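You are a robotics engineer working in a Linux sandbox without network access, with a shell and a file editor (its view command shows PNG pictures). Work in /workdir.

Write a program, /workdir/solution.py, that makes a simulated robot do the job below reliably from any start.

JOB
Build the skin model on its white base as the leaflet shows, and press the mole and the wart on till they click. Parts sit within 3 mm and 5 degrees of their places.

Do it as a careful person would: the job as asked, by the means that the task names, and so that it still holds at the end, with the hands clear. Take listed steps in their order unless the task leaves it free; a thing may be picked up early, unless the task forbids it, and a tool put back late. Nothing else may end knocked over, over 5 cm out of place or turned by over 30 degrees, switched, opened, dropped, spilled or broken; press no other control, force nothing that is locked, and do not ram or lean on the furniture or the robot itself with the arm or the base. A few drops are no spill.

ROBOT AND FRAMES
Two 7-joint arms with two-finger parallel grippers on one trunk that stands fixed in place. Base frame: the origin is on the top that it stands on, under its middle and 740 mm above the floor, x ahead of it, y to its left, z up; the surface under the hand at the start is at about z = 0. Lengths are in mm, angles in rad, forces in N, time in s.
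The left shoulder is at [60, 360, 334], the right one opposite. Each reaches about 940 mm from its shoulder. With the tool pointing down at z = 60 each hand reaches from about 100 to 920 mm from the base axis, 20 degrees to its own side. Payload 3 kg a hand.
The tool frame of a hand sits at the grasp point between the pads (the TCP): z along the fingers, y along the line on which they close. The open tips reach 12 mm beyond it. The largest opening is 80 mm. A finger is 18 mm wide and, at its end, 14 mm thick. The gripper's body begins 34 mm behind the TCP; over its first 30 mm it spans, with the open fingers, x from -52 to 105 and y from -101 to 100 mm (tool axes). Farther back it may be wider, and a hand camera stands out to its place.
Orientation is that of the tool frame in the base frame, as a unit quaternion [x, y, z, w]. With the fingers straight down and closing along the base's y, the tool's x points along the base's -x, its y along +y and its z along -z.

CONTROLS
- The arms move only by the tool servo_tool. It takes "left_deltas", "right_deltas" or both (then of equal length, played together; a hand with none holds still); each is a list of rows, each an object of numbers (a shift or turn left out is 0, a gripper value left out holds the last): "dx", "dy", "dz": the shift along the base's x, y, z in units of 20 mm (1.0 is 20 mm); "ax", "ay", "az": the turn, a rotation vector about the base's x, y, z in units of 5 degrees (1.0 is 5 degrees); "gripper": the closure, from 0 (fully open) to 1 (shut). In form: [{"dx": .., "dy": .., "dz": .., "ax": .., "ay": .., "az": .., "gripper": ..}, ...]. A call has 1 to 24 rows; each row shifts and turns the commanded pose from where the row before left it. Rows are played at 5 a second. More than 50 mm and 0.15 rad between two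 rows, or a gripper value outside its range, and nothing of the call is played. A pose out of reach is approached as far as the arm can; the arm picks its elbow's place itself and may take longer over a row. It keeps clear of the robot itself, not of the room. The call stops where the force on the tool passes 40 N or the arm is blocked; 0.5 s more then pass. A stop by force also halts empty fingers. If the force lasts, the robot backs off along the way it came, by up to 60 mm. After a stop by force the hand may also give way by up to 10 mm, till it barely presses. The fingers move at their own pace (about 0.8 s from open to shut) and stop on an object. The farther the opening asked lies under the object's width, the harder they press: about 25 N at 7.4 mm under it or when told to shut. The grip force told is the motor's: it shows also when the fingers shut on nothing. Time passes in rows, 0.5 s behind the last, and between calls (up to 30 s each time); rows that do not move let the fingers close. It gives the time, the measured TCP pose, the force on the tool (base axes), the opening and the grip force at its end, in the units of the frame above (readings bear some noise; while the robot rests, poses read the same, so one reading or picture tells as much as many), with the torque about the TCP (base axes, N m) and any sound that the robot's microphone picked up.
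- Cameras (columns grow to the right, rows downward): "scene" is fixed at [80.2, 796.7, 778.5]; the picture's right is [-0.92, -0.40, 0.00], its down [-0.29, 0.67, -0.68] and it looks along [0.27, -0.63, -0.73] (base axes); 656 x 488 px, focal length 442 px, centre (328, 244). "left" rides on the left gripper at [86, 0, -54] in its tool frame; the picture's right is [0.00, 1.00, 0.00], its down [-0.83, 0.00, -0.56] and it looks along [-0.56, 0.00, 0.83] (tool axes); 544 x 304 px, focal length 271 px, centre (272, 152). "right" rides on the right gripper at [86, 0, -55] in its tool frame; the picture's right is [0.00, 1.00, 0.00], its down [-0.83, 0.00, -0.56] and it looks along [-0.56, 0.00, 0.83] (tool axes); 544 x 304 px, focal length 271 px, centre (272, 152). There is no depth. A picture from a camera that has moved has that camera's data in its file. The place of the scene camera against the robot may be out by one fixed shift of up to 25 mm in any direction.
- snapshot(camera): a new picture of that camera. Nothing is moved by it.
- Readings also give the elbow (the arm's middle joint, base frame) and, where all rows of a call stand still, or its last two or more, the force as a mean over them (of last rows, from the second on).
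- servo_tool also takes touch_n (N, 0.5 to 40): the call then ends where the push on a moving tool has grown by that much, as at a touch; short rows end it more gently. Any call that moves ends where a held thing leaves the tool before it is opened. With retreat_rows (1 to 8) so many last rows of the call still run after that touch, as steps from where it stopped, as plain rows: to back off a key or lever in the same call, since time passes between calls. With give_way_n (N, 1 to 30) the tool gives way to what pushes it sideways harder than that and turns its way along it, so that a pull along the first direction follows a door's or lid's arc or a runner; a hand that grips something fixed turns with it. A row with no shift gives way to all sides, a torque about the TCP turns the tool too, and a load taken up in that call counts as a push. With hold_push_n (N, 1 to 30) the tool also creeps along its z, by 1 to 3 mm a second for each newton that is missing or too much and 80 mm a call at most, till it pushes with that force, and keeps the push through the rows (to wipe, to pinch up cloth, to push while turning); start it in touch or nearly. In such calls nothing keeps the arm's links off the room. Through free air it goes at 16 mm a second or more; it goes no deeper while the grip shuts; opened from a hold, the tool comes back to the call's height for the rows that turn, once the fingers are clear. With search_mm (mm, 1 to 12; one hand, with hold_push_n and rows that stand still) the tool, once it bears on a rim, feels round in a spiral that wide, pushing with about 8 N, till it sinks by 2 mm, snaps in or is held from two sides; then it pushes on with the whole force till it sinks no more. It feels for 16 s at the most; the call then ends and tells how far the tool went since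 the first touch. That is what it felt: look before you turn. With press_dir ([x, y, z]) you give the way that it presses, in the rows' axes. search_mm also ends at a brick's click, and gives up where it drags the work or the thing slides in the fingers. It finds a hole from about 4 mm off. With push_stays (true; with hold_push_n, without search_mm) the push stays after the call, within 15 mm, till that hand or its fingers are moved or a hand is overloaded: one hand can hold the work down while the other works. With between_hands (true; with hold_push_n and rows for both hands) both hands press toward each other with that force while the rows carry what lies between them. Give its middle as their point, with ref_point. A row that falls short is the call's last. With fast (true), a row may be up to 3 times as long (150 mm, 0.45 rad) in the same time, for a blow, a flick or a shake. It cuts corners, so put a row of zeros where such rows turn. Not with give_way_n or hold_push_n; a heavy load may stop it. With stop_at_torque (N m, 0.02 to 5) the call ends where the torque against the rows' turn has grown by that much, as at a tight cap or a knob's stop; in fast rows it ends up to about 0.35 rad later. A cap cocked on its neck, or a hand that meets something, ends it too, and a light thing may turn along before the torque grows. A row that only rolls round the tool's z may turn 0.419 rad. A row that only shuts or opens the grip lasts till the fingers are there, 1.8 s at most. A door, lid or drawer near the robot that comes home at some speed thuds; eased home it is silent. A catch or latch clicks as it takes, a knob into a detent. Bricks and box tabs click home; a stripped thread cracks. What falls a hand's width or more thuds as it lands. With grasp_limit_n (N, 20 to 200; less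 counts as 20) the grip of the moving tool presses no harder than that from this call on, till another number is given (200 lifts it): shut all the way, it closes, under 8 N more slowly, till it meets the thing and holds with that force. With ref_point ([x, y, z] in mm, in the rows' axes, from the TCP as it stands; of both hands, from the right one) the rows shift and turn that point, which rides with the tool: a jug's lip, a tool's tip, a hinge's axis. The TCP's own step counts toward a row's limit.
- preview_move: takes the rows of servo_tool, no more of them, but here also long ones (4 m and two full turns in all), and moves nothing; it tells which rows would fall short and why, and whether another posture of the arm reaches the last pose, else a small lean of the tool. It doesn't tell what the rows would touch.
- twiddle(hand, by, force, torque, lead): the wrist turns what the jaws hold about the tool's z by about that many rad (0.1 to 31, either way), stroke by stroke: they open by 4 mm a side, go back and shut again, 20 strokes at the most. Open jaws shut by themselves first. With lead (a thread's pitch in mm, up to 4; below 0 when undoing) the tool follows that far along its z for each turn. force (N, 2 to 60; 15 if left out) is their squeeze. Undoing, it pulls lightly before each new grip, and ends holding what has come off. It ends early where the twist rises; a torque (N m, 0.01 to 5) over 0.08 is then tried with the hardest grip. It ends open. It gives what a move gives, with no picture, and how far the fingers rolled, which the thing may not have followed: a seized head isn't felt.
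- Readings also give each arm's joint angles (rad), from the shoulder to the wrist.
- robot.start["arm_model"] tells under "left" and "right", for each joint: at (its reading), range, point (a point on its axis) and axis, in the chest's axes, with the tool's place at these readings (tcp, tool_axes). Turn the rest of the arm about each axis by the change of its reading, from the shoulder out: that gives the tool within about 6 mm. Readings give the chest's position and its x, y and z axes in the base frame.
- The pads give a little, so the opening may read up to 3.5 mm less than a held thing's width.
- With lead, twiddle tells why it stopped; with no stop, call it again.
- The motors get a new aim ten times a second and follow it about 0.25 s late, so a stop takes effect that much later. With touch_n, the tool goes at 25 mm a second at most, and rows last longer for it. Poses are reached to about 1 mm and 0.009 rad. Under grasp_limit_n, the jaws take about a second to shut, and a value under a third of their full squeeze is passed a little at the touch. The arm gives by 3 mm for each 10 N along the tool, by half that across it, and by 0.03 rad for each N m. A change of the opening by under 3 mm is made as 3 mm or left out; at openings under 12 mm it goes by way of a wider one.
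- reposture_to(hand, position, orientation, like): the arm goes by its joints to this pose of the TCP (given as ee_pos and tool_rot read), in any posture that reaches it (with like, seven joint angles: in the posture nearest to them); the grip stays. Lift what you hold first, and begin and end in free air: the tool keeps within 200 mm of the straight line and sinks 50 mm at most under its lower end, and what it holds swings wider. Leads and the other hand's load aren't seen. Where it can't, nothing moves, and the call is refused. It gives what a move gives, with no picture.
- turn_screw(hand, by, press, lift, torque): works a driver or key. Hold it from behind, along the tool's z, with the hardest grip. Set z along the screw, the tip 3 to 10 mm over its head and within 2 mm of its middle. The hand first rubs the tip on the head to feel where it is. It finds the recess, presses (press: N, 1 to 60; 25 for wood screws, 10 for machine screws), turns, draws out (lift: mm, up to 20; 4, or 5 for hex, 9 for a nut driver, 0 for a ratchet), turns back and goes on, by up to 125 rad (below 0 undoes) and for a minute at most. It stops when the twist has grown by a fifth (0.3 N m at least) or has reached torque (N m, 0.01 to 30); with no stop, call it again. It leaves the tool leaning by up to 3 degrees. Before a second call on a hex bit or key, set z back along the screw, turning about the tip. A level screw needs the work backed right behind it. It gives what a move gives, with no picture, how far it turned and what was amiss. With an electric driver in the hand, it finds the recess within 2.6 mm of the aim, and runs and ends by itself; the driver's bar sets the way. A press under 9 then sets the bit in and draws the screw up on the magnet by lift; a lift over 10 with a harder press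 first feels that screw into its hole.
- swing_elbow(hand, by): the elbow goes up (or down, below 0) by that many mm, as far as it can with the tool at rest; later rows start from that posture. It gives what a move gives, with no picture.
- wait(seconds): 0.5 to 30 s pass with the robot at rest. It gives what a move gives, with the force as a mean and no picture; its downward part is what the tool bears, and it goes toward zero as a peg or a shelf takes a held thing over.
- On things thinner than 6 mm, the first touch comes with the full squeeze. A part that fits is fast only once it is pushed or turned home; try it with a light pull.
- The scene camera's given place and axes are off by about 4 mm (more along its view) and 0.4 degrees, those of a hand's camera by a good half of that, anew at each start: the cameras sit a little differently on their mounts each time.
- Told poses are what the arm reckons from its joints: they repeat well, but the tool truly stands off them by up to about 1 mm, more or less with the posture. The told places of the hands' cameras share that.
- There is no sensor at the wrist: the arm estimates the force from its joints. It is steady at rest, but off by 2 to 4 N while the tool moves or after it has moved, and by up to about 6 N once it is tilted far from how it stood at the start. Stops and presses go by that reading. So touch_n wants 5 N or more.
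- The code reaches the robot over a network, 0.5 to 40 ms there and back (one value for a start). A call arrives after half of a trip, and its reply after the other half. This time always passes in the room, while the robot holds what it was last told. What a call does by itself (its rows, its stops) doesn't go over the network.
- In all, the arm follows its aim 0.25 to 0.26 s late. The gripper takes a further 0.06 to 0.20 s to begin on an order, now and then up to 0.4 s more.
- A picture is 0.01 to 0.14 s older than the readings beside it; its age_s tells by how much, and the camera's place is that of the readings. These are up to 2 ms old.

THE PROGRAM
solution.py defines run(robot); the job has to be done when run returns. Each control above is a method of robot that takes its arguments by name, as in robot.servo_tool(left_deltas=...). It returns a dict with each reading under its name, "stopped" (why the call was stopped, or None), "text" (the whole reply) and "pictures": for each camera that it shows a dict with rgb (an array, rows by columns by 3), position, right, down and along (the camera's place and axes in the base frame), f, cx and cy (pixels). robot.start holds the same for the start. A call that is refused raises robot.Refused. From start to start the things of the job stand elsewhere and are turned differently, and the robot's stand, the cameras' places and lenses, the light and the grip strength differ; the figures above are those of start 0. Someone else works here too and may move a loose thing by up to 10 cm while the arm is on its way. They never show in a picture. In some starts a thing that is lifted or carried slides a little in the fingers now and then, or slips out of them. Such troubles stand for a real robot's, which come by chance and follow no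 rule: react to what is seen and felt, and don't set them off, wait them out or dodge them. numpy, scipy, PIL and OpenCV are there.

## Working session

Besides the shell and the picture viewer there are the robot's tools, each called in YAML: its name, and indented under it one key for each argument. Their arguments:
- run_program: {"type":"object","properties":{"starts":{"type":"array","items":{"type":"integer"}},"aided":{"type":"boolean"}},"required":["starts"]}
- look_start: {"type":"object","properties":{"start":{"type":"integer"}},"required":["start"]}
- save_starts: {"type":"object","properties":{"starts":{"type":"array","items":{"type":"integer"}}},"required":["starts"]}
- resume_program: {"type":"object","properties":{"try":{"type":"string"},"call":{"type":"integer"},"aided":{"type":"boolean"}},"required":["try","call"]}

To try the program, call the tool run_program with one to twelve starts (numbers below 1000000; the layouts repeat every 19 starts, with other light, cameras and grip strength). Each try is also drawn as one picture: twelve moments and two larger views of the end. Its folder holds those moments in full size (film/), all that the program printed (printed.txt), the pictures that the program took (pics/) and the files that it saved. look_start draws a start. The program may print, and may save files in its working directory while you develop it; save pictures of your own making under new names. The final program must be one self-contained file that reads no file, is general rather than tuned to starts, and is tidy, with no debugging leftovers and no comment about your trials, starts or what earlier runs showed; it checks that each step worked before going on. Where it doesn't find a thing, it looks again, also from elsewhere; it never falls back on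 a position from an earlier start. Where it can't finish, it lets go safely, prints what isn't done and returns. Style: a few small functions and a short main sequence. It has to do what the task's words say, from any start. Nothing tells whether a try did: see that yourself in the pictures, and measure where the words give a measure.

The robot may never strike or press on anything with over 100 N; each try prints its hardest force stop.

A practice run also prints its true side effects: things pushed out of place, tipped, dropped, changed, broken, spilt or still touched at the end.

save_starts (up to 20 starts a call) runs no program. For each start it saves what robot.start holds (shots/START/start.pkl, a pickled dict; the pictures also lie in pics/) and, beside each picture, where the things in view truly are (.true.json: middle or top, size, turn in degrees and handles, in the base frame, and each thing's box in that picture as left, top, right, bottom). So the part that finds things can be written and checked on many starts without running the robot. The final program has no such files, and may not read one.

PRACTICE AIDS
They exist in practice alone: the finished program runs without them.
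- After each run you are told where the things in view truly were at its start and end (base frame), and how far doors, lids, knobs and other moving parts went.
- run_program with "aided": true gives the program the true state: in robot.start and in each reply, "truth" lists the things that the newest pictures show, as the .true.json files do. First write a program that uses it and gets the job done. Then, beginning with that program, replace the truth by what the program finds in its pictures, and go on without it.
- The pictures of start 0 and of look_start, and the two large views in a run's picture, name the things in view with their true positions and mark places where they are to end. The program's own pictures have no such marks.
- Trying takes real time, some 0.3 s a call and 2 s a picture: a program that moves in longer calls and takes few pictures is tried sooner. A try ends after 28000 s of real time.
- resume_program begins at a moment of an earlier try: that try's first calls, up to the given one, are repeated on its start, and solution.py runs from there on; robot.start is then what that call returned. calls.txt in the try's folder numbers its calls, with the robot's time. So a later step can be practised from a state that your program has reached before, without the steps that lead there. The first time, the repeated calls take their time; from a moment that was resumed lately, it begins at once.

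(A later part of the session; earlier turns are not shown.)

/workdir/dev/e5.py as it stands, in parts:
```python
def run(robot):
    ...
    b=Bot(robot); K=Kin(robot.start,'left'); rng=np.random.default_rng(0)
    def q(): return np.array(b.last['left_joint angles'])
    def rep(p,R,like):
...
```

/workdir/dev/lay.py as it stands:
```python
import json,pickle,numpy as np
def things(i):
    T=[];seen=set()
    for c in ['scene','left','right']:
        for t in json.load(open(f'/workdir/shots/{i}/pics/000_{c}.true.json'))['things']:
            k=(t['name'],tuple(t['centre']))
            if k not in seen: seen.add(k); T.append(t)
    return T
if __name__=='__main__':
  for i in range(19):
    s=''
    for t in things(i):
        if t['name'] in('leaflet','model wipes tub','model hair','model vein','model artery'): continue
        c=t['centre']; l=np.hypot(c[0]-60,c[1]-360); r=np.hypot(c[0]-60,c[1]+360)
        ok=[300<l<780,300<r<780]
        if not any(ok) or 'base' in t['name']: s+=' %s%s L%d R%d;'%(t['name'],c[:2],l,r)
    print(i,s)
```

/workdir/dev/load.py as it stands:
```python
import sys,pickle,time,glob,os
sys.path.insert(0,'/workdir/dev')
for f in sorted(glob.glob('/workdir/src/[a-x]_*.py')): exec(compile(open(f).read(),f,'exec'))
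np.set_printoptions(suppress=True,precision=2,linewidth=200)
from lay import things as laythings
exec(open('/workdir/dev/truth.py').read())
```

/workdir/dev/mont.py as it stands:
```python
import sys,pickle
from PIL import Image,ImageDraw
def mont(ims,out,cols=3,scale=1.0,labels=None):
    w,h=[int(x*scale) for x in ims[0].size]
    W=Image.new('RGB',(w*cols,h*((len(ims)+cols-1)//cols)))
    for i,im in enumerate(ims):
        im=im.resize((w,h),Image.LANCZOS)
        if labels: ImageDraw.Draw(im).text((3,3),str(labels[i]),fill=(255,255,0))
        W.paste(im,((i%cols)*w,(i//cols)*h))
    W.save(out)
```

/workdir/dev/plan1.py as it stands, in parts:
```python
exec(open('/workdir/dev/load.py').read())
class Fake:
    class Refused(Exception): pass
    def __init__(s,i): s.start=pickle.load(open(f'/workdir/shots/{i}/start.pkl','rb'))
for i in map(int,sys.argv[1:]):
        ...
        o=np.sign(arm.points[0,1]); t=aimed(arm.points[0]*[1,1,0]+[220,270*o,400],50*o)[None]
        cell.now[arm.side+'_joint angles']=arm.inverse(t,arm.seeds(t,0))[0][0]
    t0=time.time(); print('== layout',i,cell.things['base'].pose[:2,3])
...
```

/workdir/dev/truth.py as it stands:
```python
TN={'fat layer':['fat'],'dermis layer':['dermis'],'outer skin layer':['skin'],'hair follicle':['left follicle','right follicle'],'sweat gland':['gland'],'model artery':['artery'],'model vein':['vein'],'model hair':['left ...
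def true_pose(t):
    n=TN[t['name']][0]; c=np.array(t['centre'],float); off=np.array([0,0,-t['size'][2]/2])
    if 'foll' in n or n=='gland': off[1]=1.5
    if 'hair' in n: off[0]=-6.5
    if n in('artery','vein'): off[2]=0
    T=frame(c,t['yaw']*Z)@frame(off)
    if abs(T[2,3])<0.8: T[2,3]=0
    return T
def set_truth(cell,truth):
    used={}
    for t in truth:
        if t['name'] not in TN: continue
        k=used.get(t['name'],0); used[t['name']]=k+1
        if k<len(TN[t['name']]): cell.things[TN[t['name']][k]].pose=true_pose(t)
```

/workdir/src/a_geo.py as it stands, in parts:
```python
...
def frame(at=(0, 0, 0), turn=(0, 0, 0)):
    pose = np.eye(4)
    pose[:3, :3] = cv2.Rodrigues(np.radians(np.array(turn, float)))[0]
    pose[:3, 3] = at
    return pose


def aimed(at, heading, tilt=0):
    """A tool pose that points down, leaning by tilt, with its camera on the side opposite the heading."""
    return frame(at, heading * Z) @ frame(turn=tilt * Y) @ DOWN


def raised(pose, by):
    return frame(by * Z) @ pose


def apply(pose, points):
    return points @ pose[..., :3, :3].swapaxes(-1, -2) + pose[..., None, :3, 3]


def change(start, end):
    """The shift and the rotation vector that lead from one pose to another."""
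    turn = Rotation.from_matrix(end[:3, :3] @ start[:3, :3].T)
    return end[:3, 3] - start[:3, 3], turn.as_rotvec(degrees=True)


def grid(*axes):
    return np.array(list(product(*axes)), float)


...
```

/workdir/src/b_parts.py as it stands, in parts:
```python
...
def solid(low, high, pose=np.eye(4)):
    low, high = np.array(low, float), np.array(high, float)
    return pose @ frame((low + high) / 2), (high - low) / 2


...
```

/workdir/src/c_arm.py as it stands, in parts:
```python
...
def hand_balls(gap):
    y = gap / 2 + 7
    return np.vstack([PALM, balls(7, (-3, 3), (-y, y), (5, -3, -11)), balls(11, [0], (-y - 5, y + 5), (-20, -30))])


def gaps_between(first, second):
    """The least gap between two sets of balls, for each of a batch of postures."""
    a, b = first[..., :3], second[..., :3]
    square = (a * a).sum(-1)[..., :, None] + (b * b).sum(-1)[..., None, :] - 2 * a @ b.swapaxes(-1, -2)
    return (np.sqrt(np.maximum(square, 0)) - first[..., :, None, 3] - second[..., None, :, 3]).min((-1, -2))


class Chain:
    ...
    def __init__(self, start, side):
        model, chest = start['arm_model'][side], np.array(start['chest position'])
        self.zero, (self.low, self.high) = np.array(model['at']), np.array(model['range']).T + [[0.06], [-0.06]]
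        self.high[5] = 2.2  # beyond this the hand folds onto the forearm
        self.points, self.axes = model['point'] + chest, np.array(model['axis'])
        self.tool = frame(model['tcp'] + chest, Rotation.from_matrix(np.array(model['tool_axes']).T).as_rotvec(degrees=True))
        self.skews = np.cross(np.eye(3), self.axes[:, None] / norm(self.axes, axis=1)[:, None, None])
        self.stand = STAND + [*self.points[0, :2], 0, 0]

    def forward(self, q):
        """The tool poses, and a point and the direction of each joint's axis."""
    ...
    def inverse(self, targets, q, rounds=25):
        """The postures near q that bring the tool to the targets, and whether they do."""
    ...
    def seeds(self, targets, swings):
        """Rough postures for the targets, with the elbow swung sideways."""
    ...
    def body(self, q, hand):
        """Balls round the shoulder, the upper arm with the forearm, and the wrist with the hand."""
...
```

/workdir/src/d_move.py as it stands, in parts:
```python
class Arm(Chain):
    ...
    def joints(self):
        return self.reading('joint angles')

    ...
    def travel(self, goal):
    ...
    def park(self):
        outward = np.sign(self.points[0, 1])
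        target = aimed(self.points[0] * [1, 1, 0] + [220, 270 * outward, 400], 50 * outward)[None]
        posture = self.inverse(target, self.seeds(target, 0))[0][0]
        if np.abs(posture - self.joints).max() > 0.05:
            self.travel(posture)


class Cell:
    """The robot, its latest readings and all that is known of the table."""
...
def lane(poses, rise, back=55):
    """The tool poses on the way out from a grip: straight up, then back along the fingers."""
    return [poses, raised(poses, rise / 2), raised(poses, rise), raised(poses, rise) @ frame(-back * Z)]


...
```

```bash
cd /workdir; cat > dev/diag.py <<'E'
exec(open('/workdir/dev/load.py').read())
class Fake:
    class Refused(Exception): pass
    def __init__(s,i): s.start=pickle.load(open(f'/workdir/shots/{i}/start.pkl','rb'))
def mkcell(i):
    cell=Cell(Fake(i)); set_truth(cell,laythings(i))
    if cell.things['base'].pose is None: cell.things['base'].pose=frame({0:(226,200,0),2:(226,50,0),11:(226,50,0)}[i],-90*Z)
    for arm in cell.arms:
        o=np.sign(arm.points[0,1]); t=aimed(arm.points[0]*[1,1,0]+[220,270*o,400],50*o)[None]
        cell.now[arm.side+'_joint angles']=arm.inverse(t,arm.seeds(t,0))[0][0]
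    return cell
def terms(self,q,hand,moved):
    shoulder, links, wrist = self.body(q, hand)
    other = next(arm for arm in self.cell.arms if arm is not self)
    fixed = np.concatenate(other.body(other.joints[None], hand_balls(80)[::6] + [0, 0, 0, 25]), 1)[0]
    moving = np.concatenate([links, wrist], 1)
    g=dict(stand=gaps_between(wrist, self.stand),shoulder=gaps_between(wrist, shoulder),mastL=gaps_between(links,MAST),mastH=gaps_between(wrist,MAST),ostand=gaps_between(moving,other.stand),oarm=gaps_between(moving,fixed),table=(moving[...,2]-moving[...,3]).min(1))
    for thing in self.cell.things.values():
        pose = moved.get(thing, thing.pose)
        for k,(at, half) in enumerate(thing.solids if pose is not None else ()):
            outside = np.maximum(np.abs(apply(inv(pose @ at), moving[..., :3])) - half, 0)
            g[thing.name+str(k)]=(norm(outside,axis=-1) - moving[..., 3]).min(1)
    return g
def diag(cell,p,pose,rise,spread,top=4):
    for arm in cell.arms:
        out=[]
        for gi,(G,w,c) in enumerate(p.grips):
            sw=np.array(arm.SWINGS); L=lane(np.tile(pose@G,(len(sw),1,1)),rise); q=arm.seeds(L[0],sw); worst=np.full(len(sw),99.); why=['']*len(sw)
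            for k,P in enumerate(L):
                q,ok=arm.inverse(P,q); g=terms(arm,q,hand_balls(w+spread),{p:pose})
                for j in range(len(sw)):
                    n=min(g,key=lambda n:g[n][j]); v=g[n][j]
                    if not ok[j]: v,n=-100-k*0,'ik'+''.join(str(a+1) for a in range(7) if min(q[j,a]-arm.low[a],arm.high[a]-q[j,a])<1e-3)
                    if v<worst[j]: worst[j],why[j]=v,f'{n}@{k}'
            j=worst.argmax(); out.append((worst[j],gi,why[j],sw[j]))
        out.sort(reverse=True)
        print('    ',arm.side,'  '.join('#%d %.0f %s sw%.1f'%(gi,v,w,s) for v,gi,w,s in out[:top]))
if __name__=='__main__':
  for a in sys.argv[1:]:
    i,name,what=a.split(':'); cell=mkcell(int(i))
    for p in cell.parts:
        goal=cell.things['base'].pose@p.place
        if p.name==name.replace('_',' '):
            print(a,p.pose[:2,3],round(np.degrees(np.arctan2(p.pose[1,0],p.pose[0,0]))))
            diag(cell,p,p.pose,p.lift,18) if what=='pick' else diag(cell,p,raised(goal,p.drop),p.travel,8)
        p.pose=goal
E
python dev/diag.py 3:artery:pick 6:fat:pick 6:dermis:pick 9:artery:pick 9:skin:pick 10:artery:pick 10:left_hair:pick 11:wart:pick 13:dermis:pick 14:dermis:pick 16:fat:place 16:artery:place 16:skin:place 16:left_hair:place 15:left_hair:place 9:right_hair:place
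python - <<'E'
import sys,pickle; sys.path.insert(0,'dev')
from mont import *
L=pickle.load(open('runs/007_start9/log.pkl','rb'))
mont([Image.fromarray(l['pic']['rgb']) for l in L[:4]],'v/pole.png',cols=2,scale=1.2)
E
```

```text
3:artery:pick [ 482. -221.] -92
     left #13 1 leaflet0@0 sw-1.3  #12 0 leaflet0@0 sw-0.7  #1 -0 leaflet0@0 sw-0.7  #0 -1 leaflet0@0 sw-1.3
     right #13 1 leaflet0@0 sw0.0  #15 1 left hair2@0 sw1.3  #12 0 leaflet0@0 sw1.3  #1 -0 leaflet0@0 sw0.7
6:fat:pick [134. 214.] -132
     left #71 -100 ik4@0 sw0.0  #70 -100 ik47@0 sw0.0  #69 -100 ik4@0 sw0.0  #68 -100 ik47@0 sw0.0
     right #22 -17 ostand@1 sw1.3  #58 -17 ostand@1 sw1.3  #10 -23 ostand@1 sw1.3  #46 -23 ostand@1 sw1.3
6:dermis:pick [128. -83.] 74
     left #9 -12 mastH@2 sw1.3  #11 -14 oarm@3 sw1.3  #16 -16 oarm@3 sw0.7  #13 -18 mastH@1 sw1.3
     right #20 -18 mastH@1 sw-1.3  #13 -18 mastH@1 sw-0.7  #22 -30 mastH@1 sw0.7  #15 -37 mastH@3 sw0.7
9:artery:pick [ 323. -524.] -82
     left #23 -100 ik2@0 sw0.0  #22 -100 ik@0 sw0.0  #21 -100 ik@0 sw0.0  #20 -100 ik@0 sw0.0
     right #13 -2 dermis0@0 sw1.3  #15 -3 dermis0@0 sw0.0  #1 -4 dermis0@0 sw-1.3  #3 -4 dermis0@0 sw0.7
9:skin:pick [135. -62.] 72
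     left #23 -10 mastH@0 sw1.3  #11 -11 mastH@0 sw1.3  #21 -13 mastH@0 sw1.3  #9 -14 mastH@0 sw1.3
     right #5 -44 mastH@2 sw0.7  #17 -46 mastH@2 sw0.0  #3 -54 mastH@2 sw0.0  #8 -55 mastH@2 sw-1.3
10:artery:pick [ 264. -333.] -64
     left #19 -5 ostand@1 sw1.3  #14 -5 ostand@1 sw1.3  #2 -5 ostand@2 sw0.7  #7 -5 ostand@2 sw0.7
     right #17 -23 left hair2@0 sw-0.7  #5 -26 left hair2@0 sw0.0  #23 -100 ik4@0 sw0.0  #22 -100 ik4@0 sw0.0
10:left_hair:pick [ 306.52 -417.55] -4
     left #19 -93 oarm@3 sw1.3  #14 -93 oarm@3 sw1.3  #7 -93 oarm@3 sw1.3  #2 -94 oarm@3 sw1.3
     right #22 0 right hair2@0 sw0.0  #15 -2 right hair2@0 sw1.3  #10 -4 right hair2@0 sw1.3  #3 -6 right hair2@0 sw0.7
11:wart:pick [ 176. -325.] 43
     left #142 -14 ostand@1 sw1.3  #46 -14 ostand@1 sw1.3  #146 -15 ostand@1 sw1.3  #50 -15 ostand@1 sw0.7
     right #191 -100 ik4@0 sw0.0  #190 -100 ik124@0 sw0.0  #189 -100 ik24@0 sw0.0  #188 -100 ik24@0 sw0.0
13:dermis:pick [ 217. -425.] -148
     left #23 -3 dermis0@0 sw0.0  #11 -8 oarm@2 sw1.3  #21 -11 oarm@2 sw1.3  #16 -23 oarm@2 sw1.3
     right #23 -3 dermis0@0 sw-1.3  #22 -100 ik4@0 sw0.0  #21 -100 ik4@0 sw0.0  #20 -100 ik4@0 sw0.0
14:dermis:pick [ 232. -340.] -76
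     left #23 -32 ostand@1 sw0.7  #21 -34 ostand@1 sw0.0  #7 -34 ostand@1 sw1.3  #2 -34 ostand@1 sw0.7
     right #23 -100 ik4@0 sw0.0  #22 -100 ik4@0 sw0.0  #21 -100 ik4@0 sw0.0  #20 -100 ik4@0 sw0.0
16:fat:place [400. 607.] 105
     left #71 -100 ik4@0 sw0.0  #70 -100 ik47@0 sw0.0  #69 -100 ik4@0 sw0.0  #68 -100 ik47@0 sw0.0
     right #22 -2 ostand@0 sw0.0  #58 -2 ostand@0 sw0.0  #10 -7 ostand@0 sw0.7  #46 -7 ostand@0 sw1.3
16:artery:place [330.  65.] -86
     left #23 -100 ik4@0 sw0.0  #22 -100 ik47@0 sw0.0  #21 -100 ik24@0 sw0.0  #20 -100 ik247@0 sw0.0
     right #5 -11 ostand@2 sw0.7  #17 -11 ostand@2 sw-1.3  #3 -17 ostand@2 sw0.0  #15 -17 ostand@2 sw-0.7
16:skin:place [ 35. 553.] -111
     left #23 -100 ik24@0 sw0.0  #22 -100 ik4@0 sw0.0  #21 -100 ik24@0 sw0.0  #20 -100 ik247@0 sw0.0
     right #15 0 ostand@0 sw0.7  #3 -1 ostand@0 sw0.7  #22 -2 ostand@0 sw0.0  #10 -3 ostand@0 sw0.0
16:left_hair:place [338.11 -30.25] -25
     left #23 -100 ik24@0 sw0.0  #22 -100 ik247@0 sw0.0  #21 -100 ik24@0 sw0.0  #20 -100 ik247@0 sw0.0
     right #5 -17 ostand@0 sw-1.3  #17 -17 oarm@3 sw0.7  #3 -40 oarm@3 sw0.7  #15 -42 oarm@3 sw0.7
15:left_hair:place [474.52 -87.45] 4
     left #17 4 left hair0@0 sw0.0  #5 1 left hair2@0 sw-0.7  #23 -100 ik4@0 sw0.0  #22 -100 ik47@0 sw0.0
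     right #17 4 left hair0@0 sw0.7  #22 4 left hair2@0 sw1.3  #15 3 left hair2@0 sw1.3  #5 1 left hair2@0 sw-1.3
9:right_hair:place [ 341.97 -661.57] -22
     left #16 4 right hair0@0 sw0.0  #4 4 right hair0@0 sw0.0  #2 -1 oarm@3 sw1.3  #7 -1 oarm@3 sw0.7
     right #11 -7 left hair2@0 sw-0.7  #23 -7 left hair2@0 sw-0.7  #22 -100 ik24@0 sw0.0  #21 -100 ik4@0 sw0.0
```

View /workdir/v/pole.png

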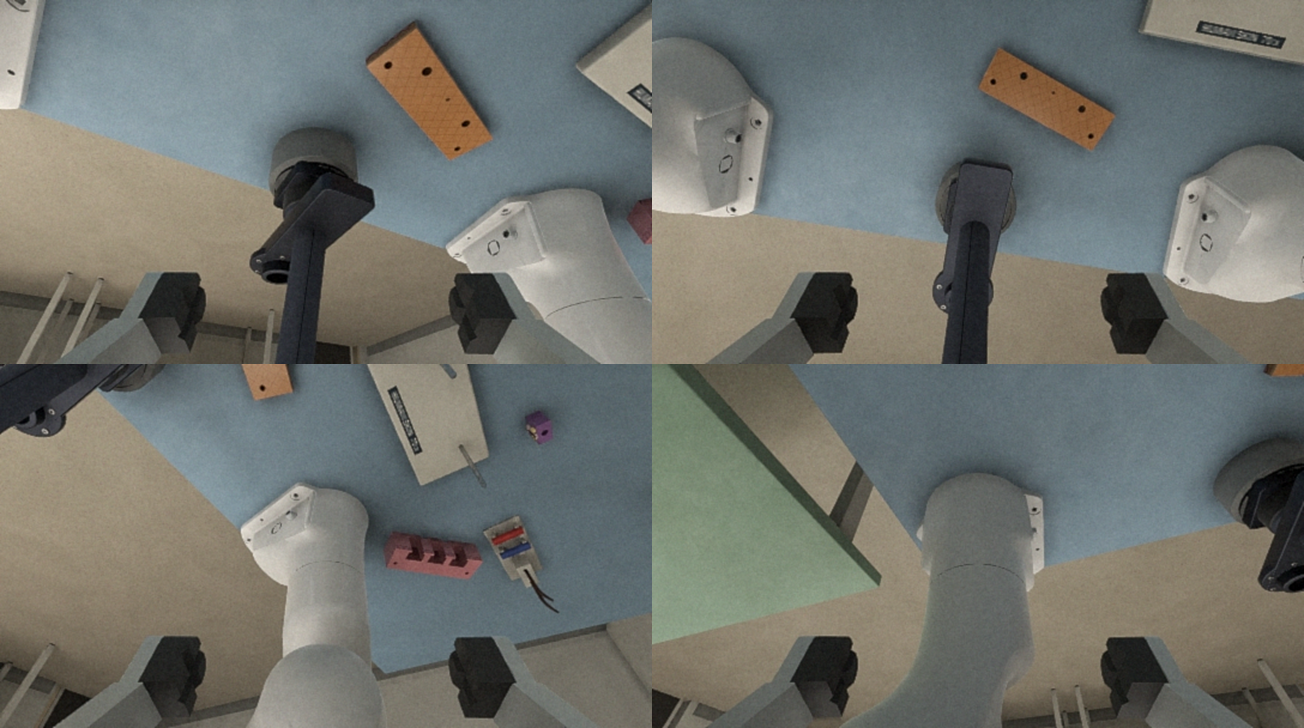

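```bash
cd /workdir; cat > dev/mk.sh <<'E'
#!/bin/bash
# usage: mk.sh extra files...
cd /workdir; cat src/[a-x]_*.py "$@" > solution.py; python -m py_compile solution.py && rm -rf __pycache__
E
chmod +x dev/mk.sh; cat > dev/e6.py <<'E'
import re,pickle,time
def run(robot):
    np.set_printoptions(suppress=True,precision=2,linewidth=200)
    cell=Cell(robot); set_truth(cell,robot.start['truth'])
    L,R=cell.arms
    L.park(); R.park()
    print(cell.now['t'],L.joints,R.joints)
    t=aimed((380,0,300),40)[None]; R.travel(R.inverse(t,R.seeds(t,0))[0][0])
    print(cell.now['t'],R.joints,R.pose)
    def row(a,b):
        d,w=change(a,b); return dict(zip(('dx','dy','dz','ax','ay','az'),np.r_[d/20,w/5].tolist()))
    def first_short(poses):
        rows=[row(a,b) for a,b in zip([R.pose]+poses,poses)]
        txt=robot.preview_move(right_deltas=rows)['text']
        m=re.search(r'\(row (\d+):([^;)]*)',txt)
        return (int(m.group(1))-1,m.group(2)) if m else (None,txt)
    out=[]; t0=time.time()
    jobs=[((60,360),az,z,h,tl) for az in (-20,-70) for z in (25,55,110,160) for h,tl in ((0,0),(45,0),(90,0),(135,0),(180,0),(-90,0),(180,35),(0,-25))]
    jobs+=[((0,0),az,z,h,tl) for az in (20,-25) for z in (20,45,110,200) for h,tl in ((0,0),(45,0),(90,0),(135,0),(180,0),(-90,0),(0,35),(180,-25))]
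    for c,az,z,h,tl in jobs:
        d=frame(turn=az*Z)[:3,0]; c3=np.array([*c,z]); 
        H=(az+h+180-40)%360-180+40
        P=lambda r:aimed(c3+d*r,H,tl)
        pre=[aimed((380,0,300),40+(H-40)/2),raised(P(300),100)]
        rs=np.arange(290,50,-12.)
        k,why=first_short(pre+[P(r) for r in rs])
        if k is None or k<3: print(c,az,z,h,tl,'--',k,why[:80]); continue
        rs2=rs[k-3]-np.arange(0,20.)
        k2,why2=first_short(pre+[P(r) for r in rs2])
        r=rs2[max(k2-2,0)]+1 if k2 is not None else rs2[-1]
        print(c,az,z,h,tl,'r',r,why2)
        out.append((c,az,z,h,tl,P(r),why2))
    print(robot.preview_move(right_deltas=[row(R.pose,P(60))])['text'],time.time()-t0)
    pickle.dump((out,R.joints,L.joints),open('lim.pkl','wb'))
E
dev/mk.sh dev/truth.py dev/e6.py
```

```text
(no output)
```

run_program:
  starts: [16]
  aided: true

```text
start 16: the program ran to its end; ended at 24 s after 223 calls; force stops 0; side effects: none; picture: runs/008_start16/film.png
truly, at the start (base frame, mm): fat layer middle [400.0, 607.0, 15.0], turned 105.0 degrees; dermis layer middle [142.0, 62.0, 22.0], turned -125.0 degrees; outer skin layer middle [35.0, 553.0, 7.0], turned -111.0 degrees; hair follicle middle [123.0, -181.0, 17.0], turned -114.0 degrees; hair follicle middle [273.0, 538.0, 17.0], turned 32.0 degrees; sweat gland middle [371.0, 400.0, 17.0], turned 74.0 degrees; model artery middle [330.0, 65.0, 20.0], turned -86.0 degrees; model vein middle [333.0, 20.0, 20.0], turned -86.0 degrees; model hair middle [344.0, -33.0, 56.0], turned -25.0 degrees; model hair middle [347.0, -76.0, 56.0], turned -25.0 degrees; model mole middle [326.0, 604.0, 8.0], turned -22.0 degrees; model wart middle [315.0, 181.0, 8.0], turned -154.0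 degrees; skin model base middle [226.0, 300.0, 58.0], turned -90.0 degrees; leaflet middle [621.0, 297.0, 133.0], turned -79.0 degrees; model parts rest middle [335.0, -1.0, 16.0], turned -86.0 degrees
truly, at the end (base frame, mm): fat layer middle [400.0, 607.0, 15.0], turned 105.0 degrees; dermis layer middle [142.0, 62.0, 22.0], turned -125.0 degrees; outer skin layer middle [35.0, 553.0, 7.0], turned -111.0 degrees; hair follicle middle [123.0, -181.0, 17.0], turned -114.0 degrees; hair follicle middle [273.0, 538.0, 17.0], turned 32.0 degrees; sweat gland middle [371.0, 400.0, 17.0], turned 74.0 degrees; model artery middle [330.0, 65.0, 20.0], turned -86.0 degrees; model vein middle [333.0, 20.0, 20.0], turned -86.0 degrees; model hair middle [344.0, -33.0, 56.0], turned -25.0 degrees; model hair middle [347.0, -76.0, 56.0], turned -25.0 degrees; model mole middle [326.0, 604.0, 8.0], turned -22.0 degrees; model wart middle [315.0, 181.0, 8.0], turned -154.0 degrees; model parts rest middle [335.0, -1.0, 16.0], turned -86.0 degrees; leaflet middle [621.0, 297.0, 133.0], turned -79.0 degrees; skin model base middle [226.0, 300.0, 58.0], turned -90.0 degrees
he robot's body
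(0, 0) 20 110 0 35 -- None every row is in reach
(0, 0) 20 110 180 -25 -- None every row is in reach
(0, 0) 20 200 0 0 r 90.0  the arm would meet the robot's body
(0, 0) 20 200 45 0 -- None every row is in reach
(0, 0) 20 200 90 0 r 86.0  the arm would meet the robot's body
(0, 0) 20 200 135 0 -- None every row is in reach
(0, 0) 20 200 180 0 -- None every row is in reach
(0, 0) 20 200 -90 0 r 139.0  the arm would meet the robot's body
(0, 0) 20 200 0 35 -- None every row is in reach
(0, 0) 20 200 180 -25 -- None every row is in reach
(0, 0) -25 20 0 0 r 139.0  the arm would meet the robot's body
(0, 0) -25 20 45 0 r 88.0  the arm would meet the robot's body
(0, 0) -25 20 90 0 r 133.0  the arm would meet the robot's body
(0, 0) -25 20 135 0 r 88.0  the arm would meet the robot's body
(0, 0) -25 20 180 0 r 83.0  the arm would meet the robot's body
(0, 0) -25 20 -90 0 r 171.0  joint 7 at its end (1 is at the shoulder
(0, 0) -25 20 0 35 r 63.0  the arm would meet the robot's body
(0, 0) -25 20 180 -25 -- None every row is in reach
(0, 0) -25 45 0 0 r 126.0  the arm would meet the robot's body
(0, 0) -25 45 45 0 r 87.0  the arm would meet the robot's body
(0, 0) -25 45 90 0 r 131.0  the arm would meet the robot's body
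(0, 0) -25 45 135 0 r 85.0  the arm would meet the robot's body
(0, 0) -25 45 180 0 r 83.0  the arm would meet the robot's body
(0, 0) -25 45 -90 0 r 213.0  joint 7 at its end (1 is at the shoulder
(0, 0) -25 45 0 35 -- None every row is in reach
(0, 0) -25 45 180 -25 -- None every row is in reach
(0, 0) -25 110 0 0 r 110.0  the arm would meet the robot's body
(0, 0) -25 110 45 0 -- None every row is in reach
(0, 0) -25 110 90 0 r 106.0  the arm would meet the robot's body
(0, 0) -25 110 135 0 -- None every row is in reach
(0, 0) -25 110 180 0 -- None every row is in reach
(0, 0) -25 110 -90 0 r 248.0  joint 7 at its end (1 is at the shoulder
(0, 0) -25 110 0 35 -- None every row is in reach
(0, 0) -25 110 180 -25 -- None every row is in reach
(0, 0) -25 200 0 0 r 91.0  the arm would meet the robot's body
(0, 0) -25 200 45 0 -- None every row is in reach
(0, 0) -25 200 90 0 r 87.0  the arm would meet the robot's body
(0, 0) -25 200 135 0 -- None every row is in reach
(0, 0) -25 200 180 0 -- None every row is in reach
(0, 0) -25 200 -90 0 r 241.0  joint 2, 7 at its end (1 is at the shoulder
(0, 0) -25 200 0 35 -- None every row is in reach
(0, 0) -25 200 180 -25 -- None every row is in reach
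every row is in reach 86.19796419143677
```

```bash
cd /workdir; sed -e "s/ the arm would meet the robot's body/B/" -e 's/-- None every row is in reach/free/' runs/008_start16/printed.txt | cut -c1-70 | awk '{printf "%s | ", $0; if (NR%4==0) print ""}'; ls src dev
```

```text
9.9 [-0.9  -0.67  0.01  2.52  0.01  1.29 -0.02] [-0.9  -0.67  0.01  2. | 15.1 [ 0.8  -0.16  0.04  2.34  0.    0.96  0.14] [[ -0.76  -0.64   0.  |  [ -0.64   0.76  -0.     0.6 ] |  [ -0.    -0.    -1.   299.9 ] | 
 [  0.     0.     0.     1.  ]] | (60, 360) -20 25 0 0 r 209.0 B | (60, 360) -20 25 45 0 r 161.0 B | (60, 360) -20 25 90 0 r 204.0 B | 
(60, 360) -20 25 135 0 r 167.0 B | (60, 360) -20 25 180 0 r 154.0  the arm would meet the other arm | (60, 360) -20 25 -90 0 -- 1 B | (60, 360) -20 25 180 35 -- 1  the arm would meet the other arm | 
(60, 360) -20 25 0 -25 r 231.0  the arm would meet the other arm | (60, 360) -20 55 0 0 r 209.0 B | (60, 360) -20 55 45 0 r 168.0  the arm would meet the other arm | (60, 360) -20 55 90 0 r 204.0  the arm would meet the other arm | 
(60, 360) -20 55 135 0 r 169.0  the arm would meet the other arm | (60, 360) -20 55 180 0 r 170.0  the arm would meet the other arm | (60, 360) -20 55 -90 0 -- 1 B | (60, 360) -20 55 180 35 -- 1  the arm would meet the other arm | 
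(60, 360) -20 55 0 -25 r 267.0  the arm would meet the other arm | (60, 360) -20 110 0 0 r 190.0  the arm would meet the other arm | (60, 360) -20 110 45 0 r 187.0 every row is in reach | (60, 360) -20 110 90 0 r 197.0  the arm would meet the other arm | 
(60, 360) -20 110 135 0 r 177.0  the arm would meet the other arm | (60, 360) -20 110 180 0 r 178.0  the arm would meet the other arm | (60, 360) -20 110 -90 0 -- 1 B | (60, 360) -20 110 180 35 -- 1  the arm would meet the other arm | 
(60, 360) -20 110 0 -25 r 286.0  the arm would meet the other arm | (60, 360) -20 160 0 0 r 195.0  the arm would meet the other arm | (60, 360) -20 160 45 0 r 187.0 every row is in reach | (60, 360) -20 160 90 0 r 187.0 every row is in reach | 
(60, 360) -20 160 135 0 r 187.0 every row is in reach | (60, 360) -20 160 180 0 r 187.0 every row is in reach | (60, 360) -20 160 -90 0 -- 1 B | (60, 360) -20 160 180 35 -- 2  the arm would meet the other arm | 
(60, 360) -20 160 0 -25 r 279.0  the arm would meet the other arm | (60, 360) -70 25 0 0 r 220.0 B | (60, 360) -70 25 45 0 r 165.0 B | (60, 360) -70 25 90 0 r 205.0 B | 
(60, 360) -70 25 135 0 r 162.0 B | (60, 360) -70 25 180 0 r 153.0  the arm would meet the other arm | (60, 360) -70 25 -90 0 r 201.0 B | (60, 360) -70 25 180 35 -- 1  the arm would meet the other arm | 
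(60, 360) -70 25 0 -25 -- 1 B | (60, 360) -70 55 0 0 r 226.0 B | (60, 360) -70 55 45 0 r 169.0  the arm would meet the other arm | (60, 360) -70 55 90 0 r 205.0 B | 
(60, 360) -70 55 135 0 r 171.0  the arm would meet the other arm | (60, 360) -70 55 180 0 r 172.0  the arm would meet the other arm | (60, 360) -70 55 -90 0 r 201.0 B | (60, 360) -70 55 180 35 -- 1  the arm would meet the other arm | 
(60, 360) -70 55 0 -25 -- 1 B | (60, 360) -70 110 0 0 r 251.0 B | (60, 360) -70 110 45 0 r 181.0  the arm would meet the other arm | (60, 360) -70 110 90 0 r 198.0 B | 
(60, 360) -70 110 135 0 r 182.0  the arm would meet the other arm | (60, 360) -70 110 180 0 r 182.0  the arm would meet the other arm | (60, 360) -70 110 -90 0 r 198.0 B | (60, 360) -70 110 180 35 -- 1  the arm would meet the other arm | 
(60, 360) -70 110 0 -25 -- 1 B | (60, 360) -70 160 0 0 r 266.0 B | (60, 360) -70 160 45 0 r 183.0  the arm would meet the other arm | (60, 360) -70 160 90 0 r 195.0  the arm would meet the other arm | 
(60, 360) -70 160 135 0 r 183.0  the arm would meet the other arm | (60, 360) -70 160 180 0 r 184.0  the arm would meet the other arm | (60, 360) -70 160 -90 0 r 198.0  the arm would meet the other arm | (60, 360) -70 160 180 35 -- 2  the arm would meet the other arm | 
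(60, 360) -70 160 0 -25 -- 1 B | (0, 0) 20 20 0 0 r 139.0 B | (0, 0) 20 20 45 0 r 88.0 B | (0, 0) 20 20 90 0 r 133.0 B | 
(0, 0) 20 20 135 0 r 88.0 B | (0, 0) 20 20 180 0 r 83.0 B | (0, 0) 20 20 -90 0 r 142.0 B | (0, 0) 20 20 0 35 r 63.0 B | 
(0, 0) 20 20 180 -25 free | (0, 0) 20 45 0 0 r 125.0 B | (0, 0) 20 45 45 0 r 85.0 B | (0, 0) 20 45 90 0 r 131.0 B | 
(0, 0) 20 45 135 0 r 85.0 B | (0, 0) 20 45 180 0 r 83.0 B | (0, 0) 20 45 -90 0 r 145.0 B | (0, 0) 20 45 0 35 free | 
(0, 0) 20 45 180 -25 free | (0, 0) 20 110 0 0 r 108.0 B | (0, 0) 20 110 45 0 free | (0, 0) 20 110 90 0 r 105.0 B | 
(0, 0) 20 110 135 0 free | (0, 0) 20 110 180 0 free | (0, 0) 20 110 -90 0 r 145.0 B | (0, 0) 20 110 0 35 free | 
(0, 0) 20 110 180 -25 free | (0, 0) 20 200 0 0 r 90.0 B | (0, 0) 20 200 45 0 free | (0, 0) 20 200 90 0 r 86.0 B | 
(0, 0) 20 200 135 0 free | (0, 0) 20 200 180 0 free | (0, 0) 20 200 -90 0 r 139.0 B | (0, 0) 20 200 0 35 free | 
(0, 0) 20 200 180 -25 free | (0, 0) -25 20 0 0 r 139.0 B | (0, 0) -25 20 45 0 r 88.0 B | (0, 0) -25 20 90 0 r 133.0 B | 
(0, 0) -25 20 135 0 r 88.0 B | (0, 0) -25 20 180 0 r 83.0 B | (0, 0) -25 20 -90 0 r 171.0  joint 7 at its end (1 is at the shoulder | (0, 0) -25 20 0 35 r 63.0 B | 
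(0, 0) -25 20 180 -25 free | (0, 0) -25 45 0 0 r 126.0 B | (0, 0) -25 45 45 0 r 87.0 B | (0, 0) -25 45 90 0 r 131.0 B | 
(0, 0) -25 45 135 0 r 85.0 B | (0, 0) -25 45 180 0 r 83.0 B | (0, 0) -25 45 -90 0 r 213.0  joint 7 at its end (1 is at the shoulder | (0, 0) -25 45 0 35 free | 
(0, 0) -25 45 180 -25 free | (0, 0) -25 110 0 0 r 110.0 B | (0, 0) -25 110 45 0 free | (0, 0) -25 110 90 0 r 106.0 B | 
(0, 0) -25 110 135 0 free | (0, 0) -25 110 180 0 free | (0, 0) -25 110 -90 0 r 248.0  joint 7 at its end (1 is at the shoulder | (0, 0) -25 110 0 35 free | 
(0, 0) -25 110 180 -25 free | (0, 0) -25 200 0 0 r 91.0 B | (0, 0) -25 200 45 0 free | (0, 0) -25 200 90 0 r 87.0 B | 
(0, 0) -25 200 135 0 free | (0, 0) -25 200 180 0 free | (0, 0) -25 200 -90 0 r 241.0  joint 2, 7 at its end (1 is at the shoul | (0, 0) -25 200 0 35 free | 
(0, 0) -25 200 180 -25 free | every row is in reach 86.19796419143677 | dev:
ba.py
ba1.py
calL.pkl
calR.pkl
diag.py
e1.py
e2.py
e3.py
e4.py
e5.py
e6.py
kin0.py
lay.py
lib0.py
load.py
mk.sh
mont.py
plan1.py
rect.py
sc.py
sc2.py
truth.py

src:
a_geo.py
b_parts.py
c_arm.py
d_move.py
```

```bash
cd /workdir; cat > dev/sc3.py <<'E'
exec(open('/workdir/dev/diag.py').read().split("if __name__")[0])
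out,qR,qL=pickle.load(open('/workdir/runs/008_start16/lim.pkl','rb'))
cell=mkcell(16); L,R=cell.arms; cell.now['left_joint angles']=qL
for t in cell.things.values(): t.pose=None
for c,az,z,h,tl,P,why in out:
    if 'meet' not in why: continue
    T=R.forward(qR[None])[0][0]; d,w=change(T,P); q=qR[None]
    H=(az+h+180-40)%360-180+40
    for s in np.linspace(0,1,12):
        q,ok=R.inverse(aimed(T[:3,3]+d*s,40+(H-40)*s,tl*s)[None],q,6)
    g=terms(R,q,hand_balls(80),{})
    b=sorted(g,key=lambda k:g[k][0]); b=[k for k in b if k!='table'][:2]
    print(c,az,z,h,tl,'ok' if ok[0] else 'NO','body' if 'body' in why else 'arm',' '.join('%s %.0f'%(k,g[k][0]) for k in b))
L=pickle.load(open('/workdir/runs/007_start9/log.pkl','rb'))
def ray(p,u,v):
    d=np.array(p['along'])+np.array(p['right'])*(u-p['cx'])/p['f']+np.array(p['down'])*(v-p['cy'])/p['f']; return np.array(p['position']),d/norm(d)
def tri(*rs):
    A=sum(np.eye(3)-np.outer(d,d) for o,d in rs); b=sum((np.eye(3)-np.outer(d,d))@o for o,d in rs); x=np.linalg.solve(A,b); return x,[round(norm(np.cross(x-o,d)),1) for o,d in rs]
for a,b in (((333,176),(963,162)),((373,190),(1008,165)),((313,140),(975,200))):
    print(tri(ray(L[0]['pic'],a[0]/1.2,a[1]/1.2),ray(L[1]['pic'],(b[0]-652)/1.2,b[1]/1.2)))
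E
python dev/sc3.py
```

```text
(60, 360) -20 25 0 0 ok body ostand -8 mastL 27
(60, 360) -20 25 45 0 ok body ostand -10 oarm 7
(60, 360) -20 25 90 0 ok body ostand -4 oarm 31
(60, 360) -20 25 135 0 ok body ostand -4 oarm 15
(60, 360) -20 25 180 0 ok arm ostand -1 oarm 6
(60, 360) -20 25 0 -25 NO arm mastL -10 ostand -5
(60, 360) -20 55 0 0 ok body ostand -8 oarm 12
(60, 360) -20 55 45 0 ok arm oarm -8 ostand -4
(60, 360) -20 55 90 0 ok arm ostand -4 oarm 15
(60, 360) -20 55 135 0 ok arm ostand -3 oarm -2
(60, 360) -20 55 180 0 ok arm oarm -1 ostand 15
(60, 360) -20 55 0 -25 NO arm mastL 13 oarm 18
(60, 360) -20 110 0 0 ok arm oarm -16 ostand -11
(60, 360) -20 110 90 0 ok arm oarm -7 ostand -4
(60, 360) -20 110 135 0 ok arm oarm -17 ostand 10
(60, 360) -20 110 180 0 ok arm oarm -14 ostand 30
(60, 360) -20 110 0 -25 ok arm oarm 11 mastL 34
(60, 360) -20 160 0 0 ok arm oarm -10 ostand 2
(60, 360) -20 160 0 -25 ok arm oarm -1 mastL 45
(60, 360) -70 25 0 0 NO body mastL -67 ostand 4
(60, 360) -70 25 45 0 NO body ostand -6 mastL 2
(60, 360) -70 25 90 0 ok body ostand -3 mastL 15
(60, 360) -70 25 135 0 ok body ostand -9 mastL 13
(60, 360) -70 25 180 0 ok arm ostand -2 oarm 11
(60, 360) -70 25 -90 0 ok body ostand -7 mastL 32
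(60, 360) -70 55 0 0 NO body mastL -59 ostand 11
(60, 360) -70 55 45 0 NO arm ostand -3 mastL 4
(60, 360) -70 55 90 0 ok body ostand -3 mastL 15
(60, 360) -70 55 135 0 ok arm ostand -1 oarm 6
(60, 360) -70 55 180 0 ok arm oarm 7 mastL 16
(60, 360) -70 55 -90 0 ok body ostand -7 mastL 26
(60, 360) -70 110 0 0 NO body mastL -5 mastH 2
(60, 360) -70 110 45 0 ok arm oarm -3 mastL 6
(60, 360) -70 110 90 0 ok body ostand -3 mastL 11
(60, 360) -70 110 135 0 ok arm oarm -2 mastL 9
(60, 360) -70 110 180 0 ok arm oarm -2 mastL 10
(60, 360) -70 110 -90 0 ok body ostand -3 oarm 13
(60, 360) -70 160 0 0 NO body mastH 7 mastL 19
(60, 360) -70 160 45 0 ok arm oarm -2 mastL 4
(60, 360) -70 160 90 0 ok arm mastL 7 oarm 9
(60, 360) -70 160 135 0 ok arm oarm -2 mastL 4
(60, 360) -70 160 180 0 ok arm oarm -1 mastL 4
(60, 360) -70 160 -90 0 ok arm mastL 7 oarm 11
(0, 0) 20 20 0 0 ok body mastH -39 mastL 35
(0, 0) 20 20 45 0 ok body mastH -48 mastL 16
(0, 0) 20 20 90 0 ok body mastH -49 mastL 35
(0, 0) 20 20 135 0 ok body mastH -48 mastL 17
(0, 0) 20 20 180 0 ok body mastH -52 mastL 15
(0, 0) 20 20 -90 0 NO body mastH -49 mastL -31
(0, 0) 20 20 0 35 ok body mastH -48 mastL 17
(0, 0) 20 45 0 0 ok body mastH -51 mastL 29
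(0, 0) 20 45 45 0 ok body mastH -40 mastL 15
(0, 0) 20 45 90 0 ok body mastH -62 mastL 30
(0, 0) 20 45 135 0 ok body mastH -61 mastL 13
(0, 0) 20 45 180 0 ok body mastH -57 mastL 11
(0, 0) 20 45 -90 0 NO body mastH -60 mastL -23
(0, 0) 20 110 0 0 ok body mastH -34 mastL 17
(0, 0) 20 110 90 0 ok body mastH -45 mastL 15
(0, 0) 20 110 -90 0 NO body mastH -17 mastL 28
(0, 0) 20 200 0 0 ok body mastH -51 mastL 11
(0, 0) 20 200 90 0 ok body mastH -53 mastL 16
(0, 0) 20 200 -90 0 NO body mastH -41 mastL -8
(0, 0) -25 20 0 0 NO body mastH -36 stand 78
(0, 0) -25 20 45 0 ok body mastH -50 mastL 55
(0, 0) -25 20 90 0 ok body mastH -46 stand 78
(0, 0) -25 20 135 0 ok body mastH -46 mastL 53
(0, 0) -25 20 180 0 ok body mastH -49 mastL 48
(0, 0) -25 20 0 35 ok body mastH -48 mastL 17
(0, 0) -25 45 0 0 NO body mastH -46 mastL 80
(0, 0) -25 45 45 0 ok body mastH -63 mastL 58
(0, 0) -25 45 90 0 ok body mastH -58 shoulder 79
(0, 0) -25 45 135 0 ok body mastH -60 mastL 53
(0, 0) -25 45 180 0 ok body mastH -53 mastL 50
(0, 0) -25 110 0 0 NO body mastH -33 mastL 60
(0, 0) -25 110 90 0 NO body mastH -43 mastL 63
(0, 0) -25 200 0 0 ok body mastH -50 mastL 64
(0, 0) -25 200 90 0 ok body mastH -53 mastL 70
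(array([72.35, 22.29, 91.86]), [np.float64(3.4), np.float64(3.4)])
(array([ 74.84, -21.02,  90.52]), [np.float64(0.6), np.float64(0.6)])
(array([-32.71,  -8.12, -68.4 ]), [np.float64(6.0), np.float64(6.0)])
```

```bash
cd /workdir; cat > dev/draw.py <<'E'
from PIL import Image
from mont import mont
def pproj(pic,P):
    d=np.asarray(P,float)-pic['position']; z=d@pic['along']
    return np.stack([pic['cx']+pic['f']*(d@pic['right'])/z, pic['cy']+pic['f']*(d@pic['down'])/z],-1),z
def draw_solids(im,pic,pose,solids,s=1,col=(0,255,0)):
    for at,half in solids:
        C=grid(*[(-h,h) for h in half])
        for i in range(8):
            for j in range(i):
                if (C[i]!=C[j]).sum()==1:
                    P=apply(pose@at,np.linspace(C[i],C[j],20)); uv,z=pproj(pic,P); uv=uv[z>20]
                    if len(uv)>1: cv2.polylines(im,[np.round(uv*s*16).astype(np.int32)],False,col,1,cv2.LINE_AA,4)
def big(pic,s=2,gain=1.3):
    return cv2.resize(np.clip(pic['rgb']*gain,0,255).astype(np.uint8),None,fx=s,fy=s,interpolation=cv2.INTER_CUBIC)
E
python - <<'E'
exec(open('/workdir/dev/load.py').read()); exec(open('/workdir/dev/draw.py').read())
L=pickle.load(open('/workdir/runs/007_start9/log.pkl','rb'))
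S=[solid((-42,-42,0),(42,42,45)),solid((-40,-22,82),(75,22,95)),solid((-20,-15,95),(15,15,400))]
ims=[]
for l in L[:4]:
    im=big(l['pic'],1.6); draw_solids(im,l['pic'],np.eye(4),S,1.6); ims.append(Image.fromarray(im))
mont(ims,'/workdir/v/pole.png',cols=2)
E
```

```text
(no output)
```

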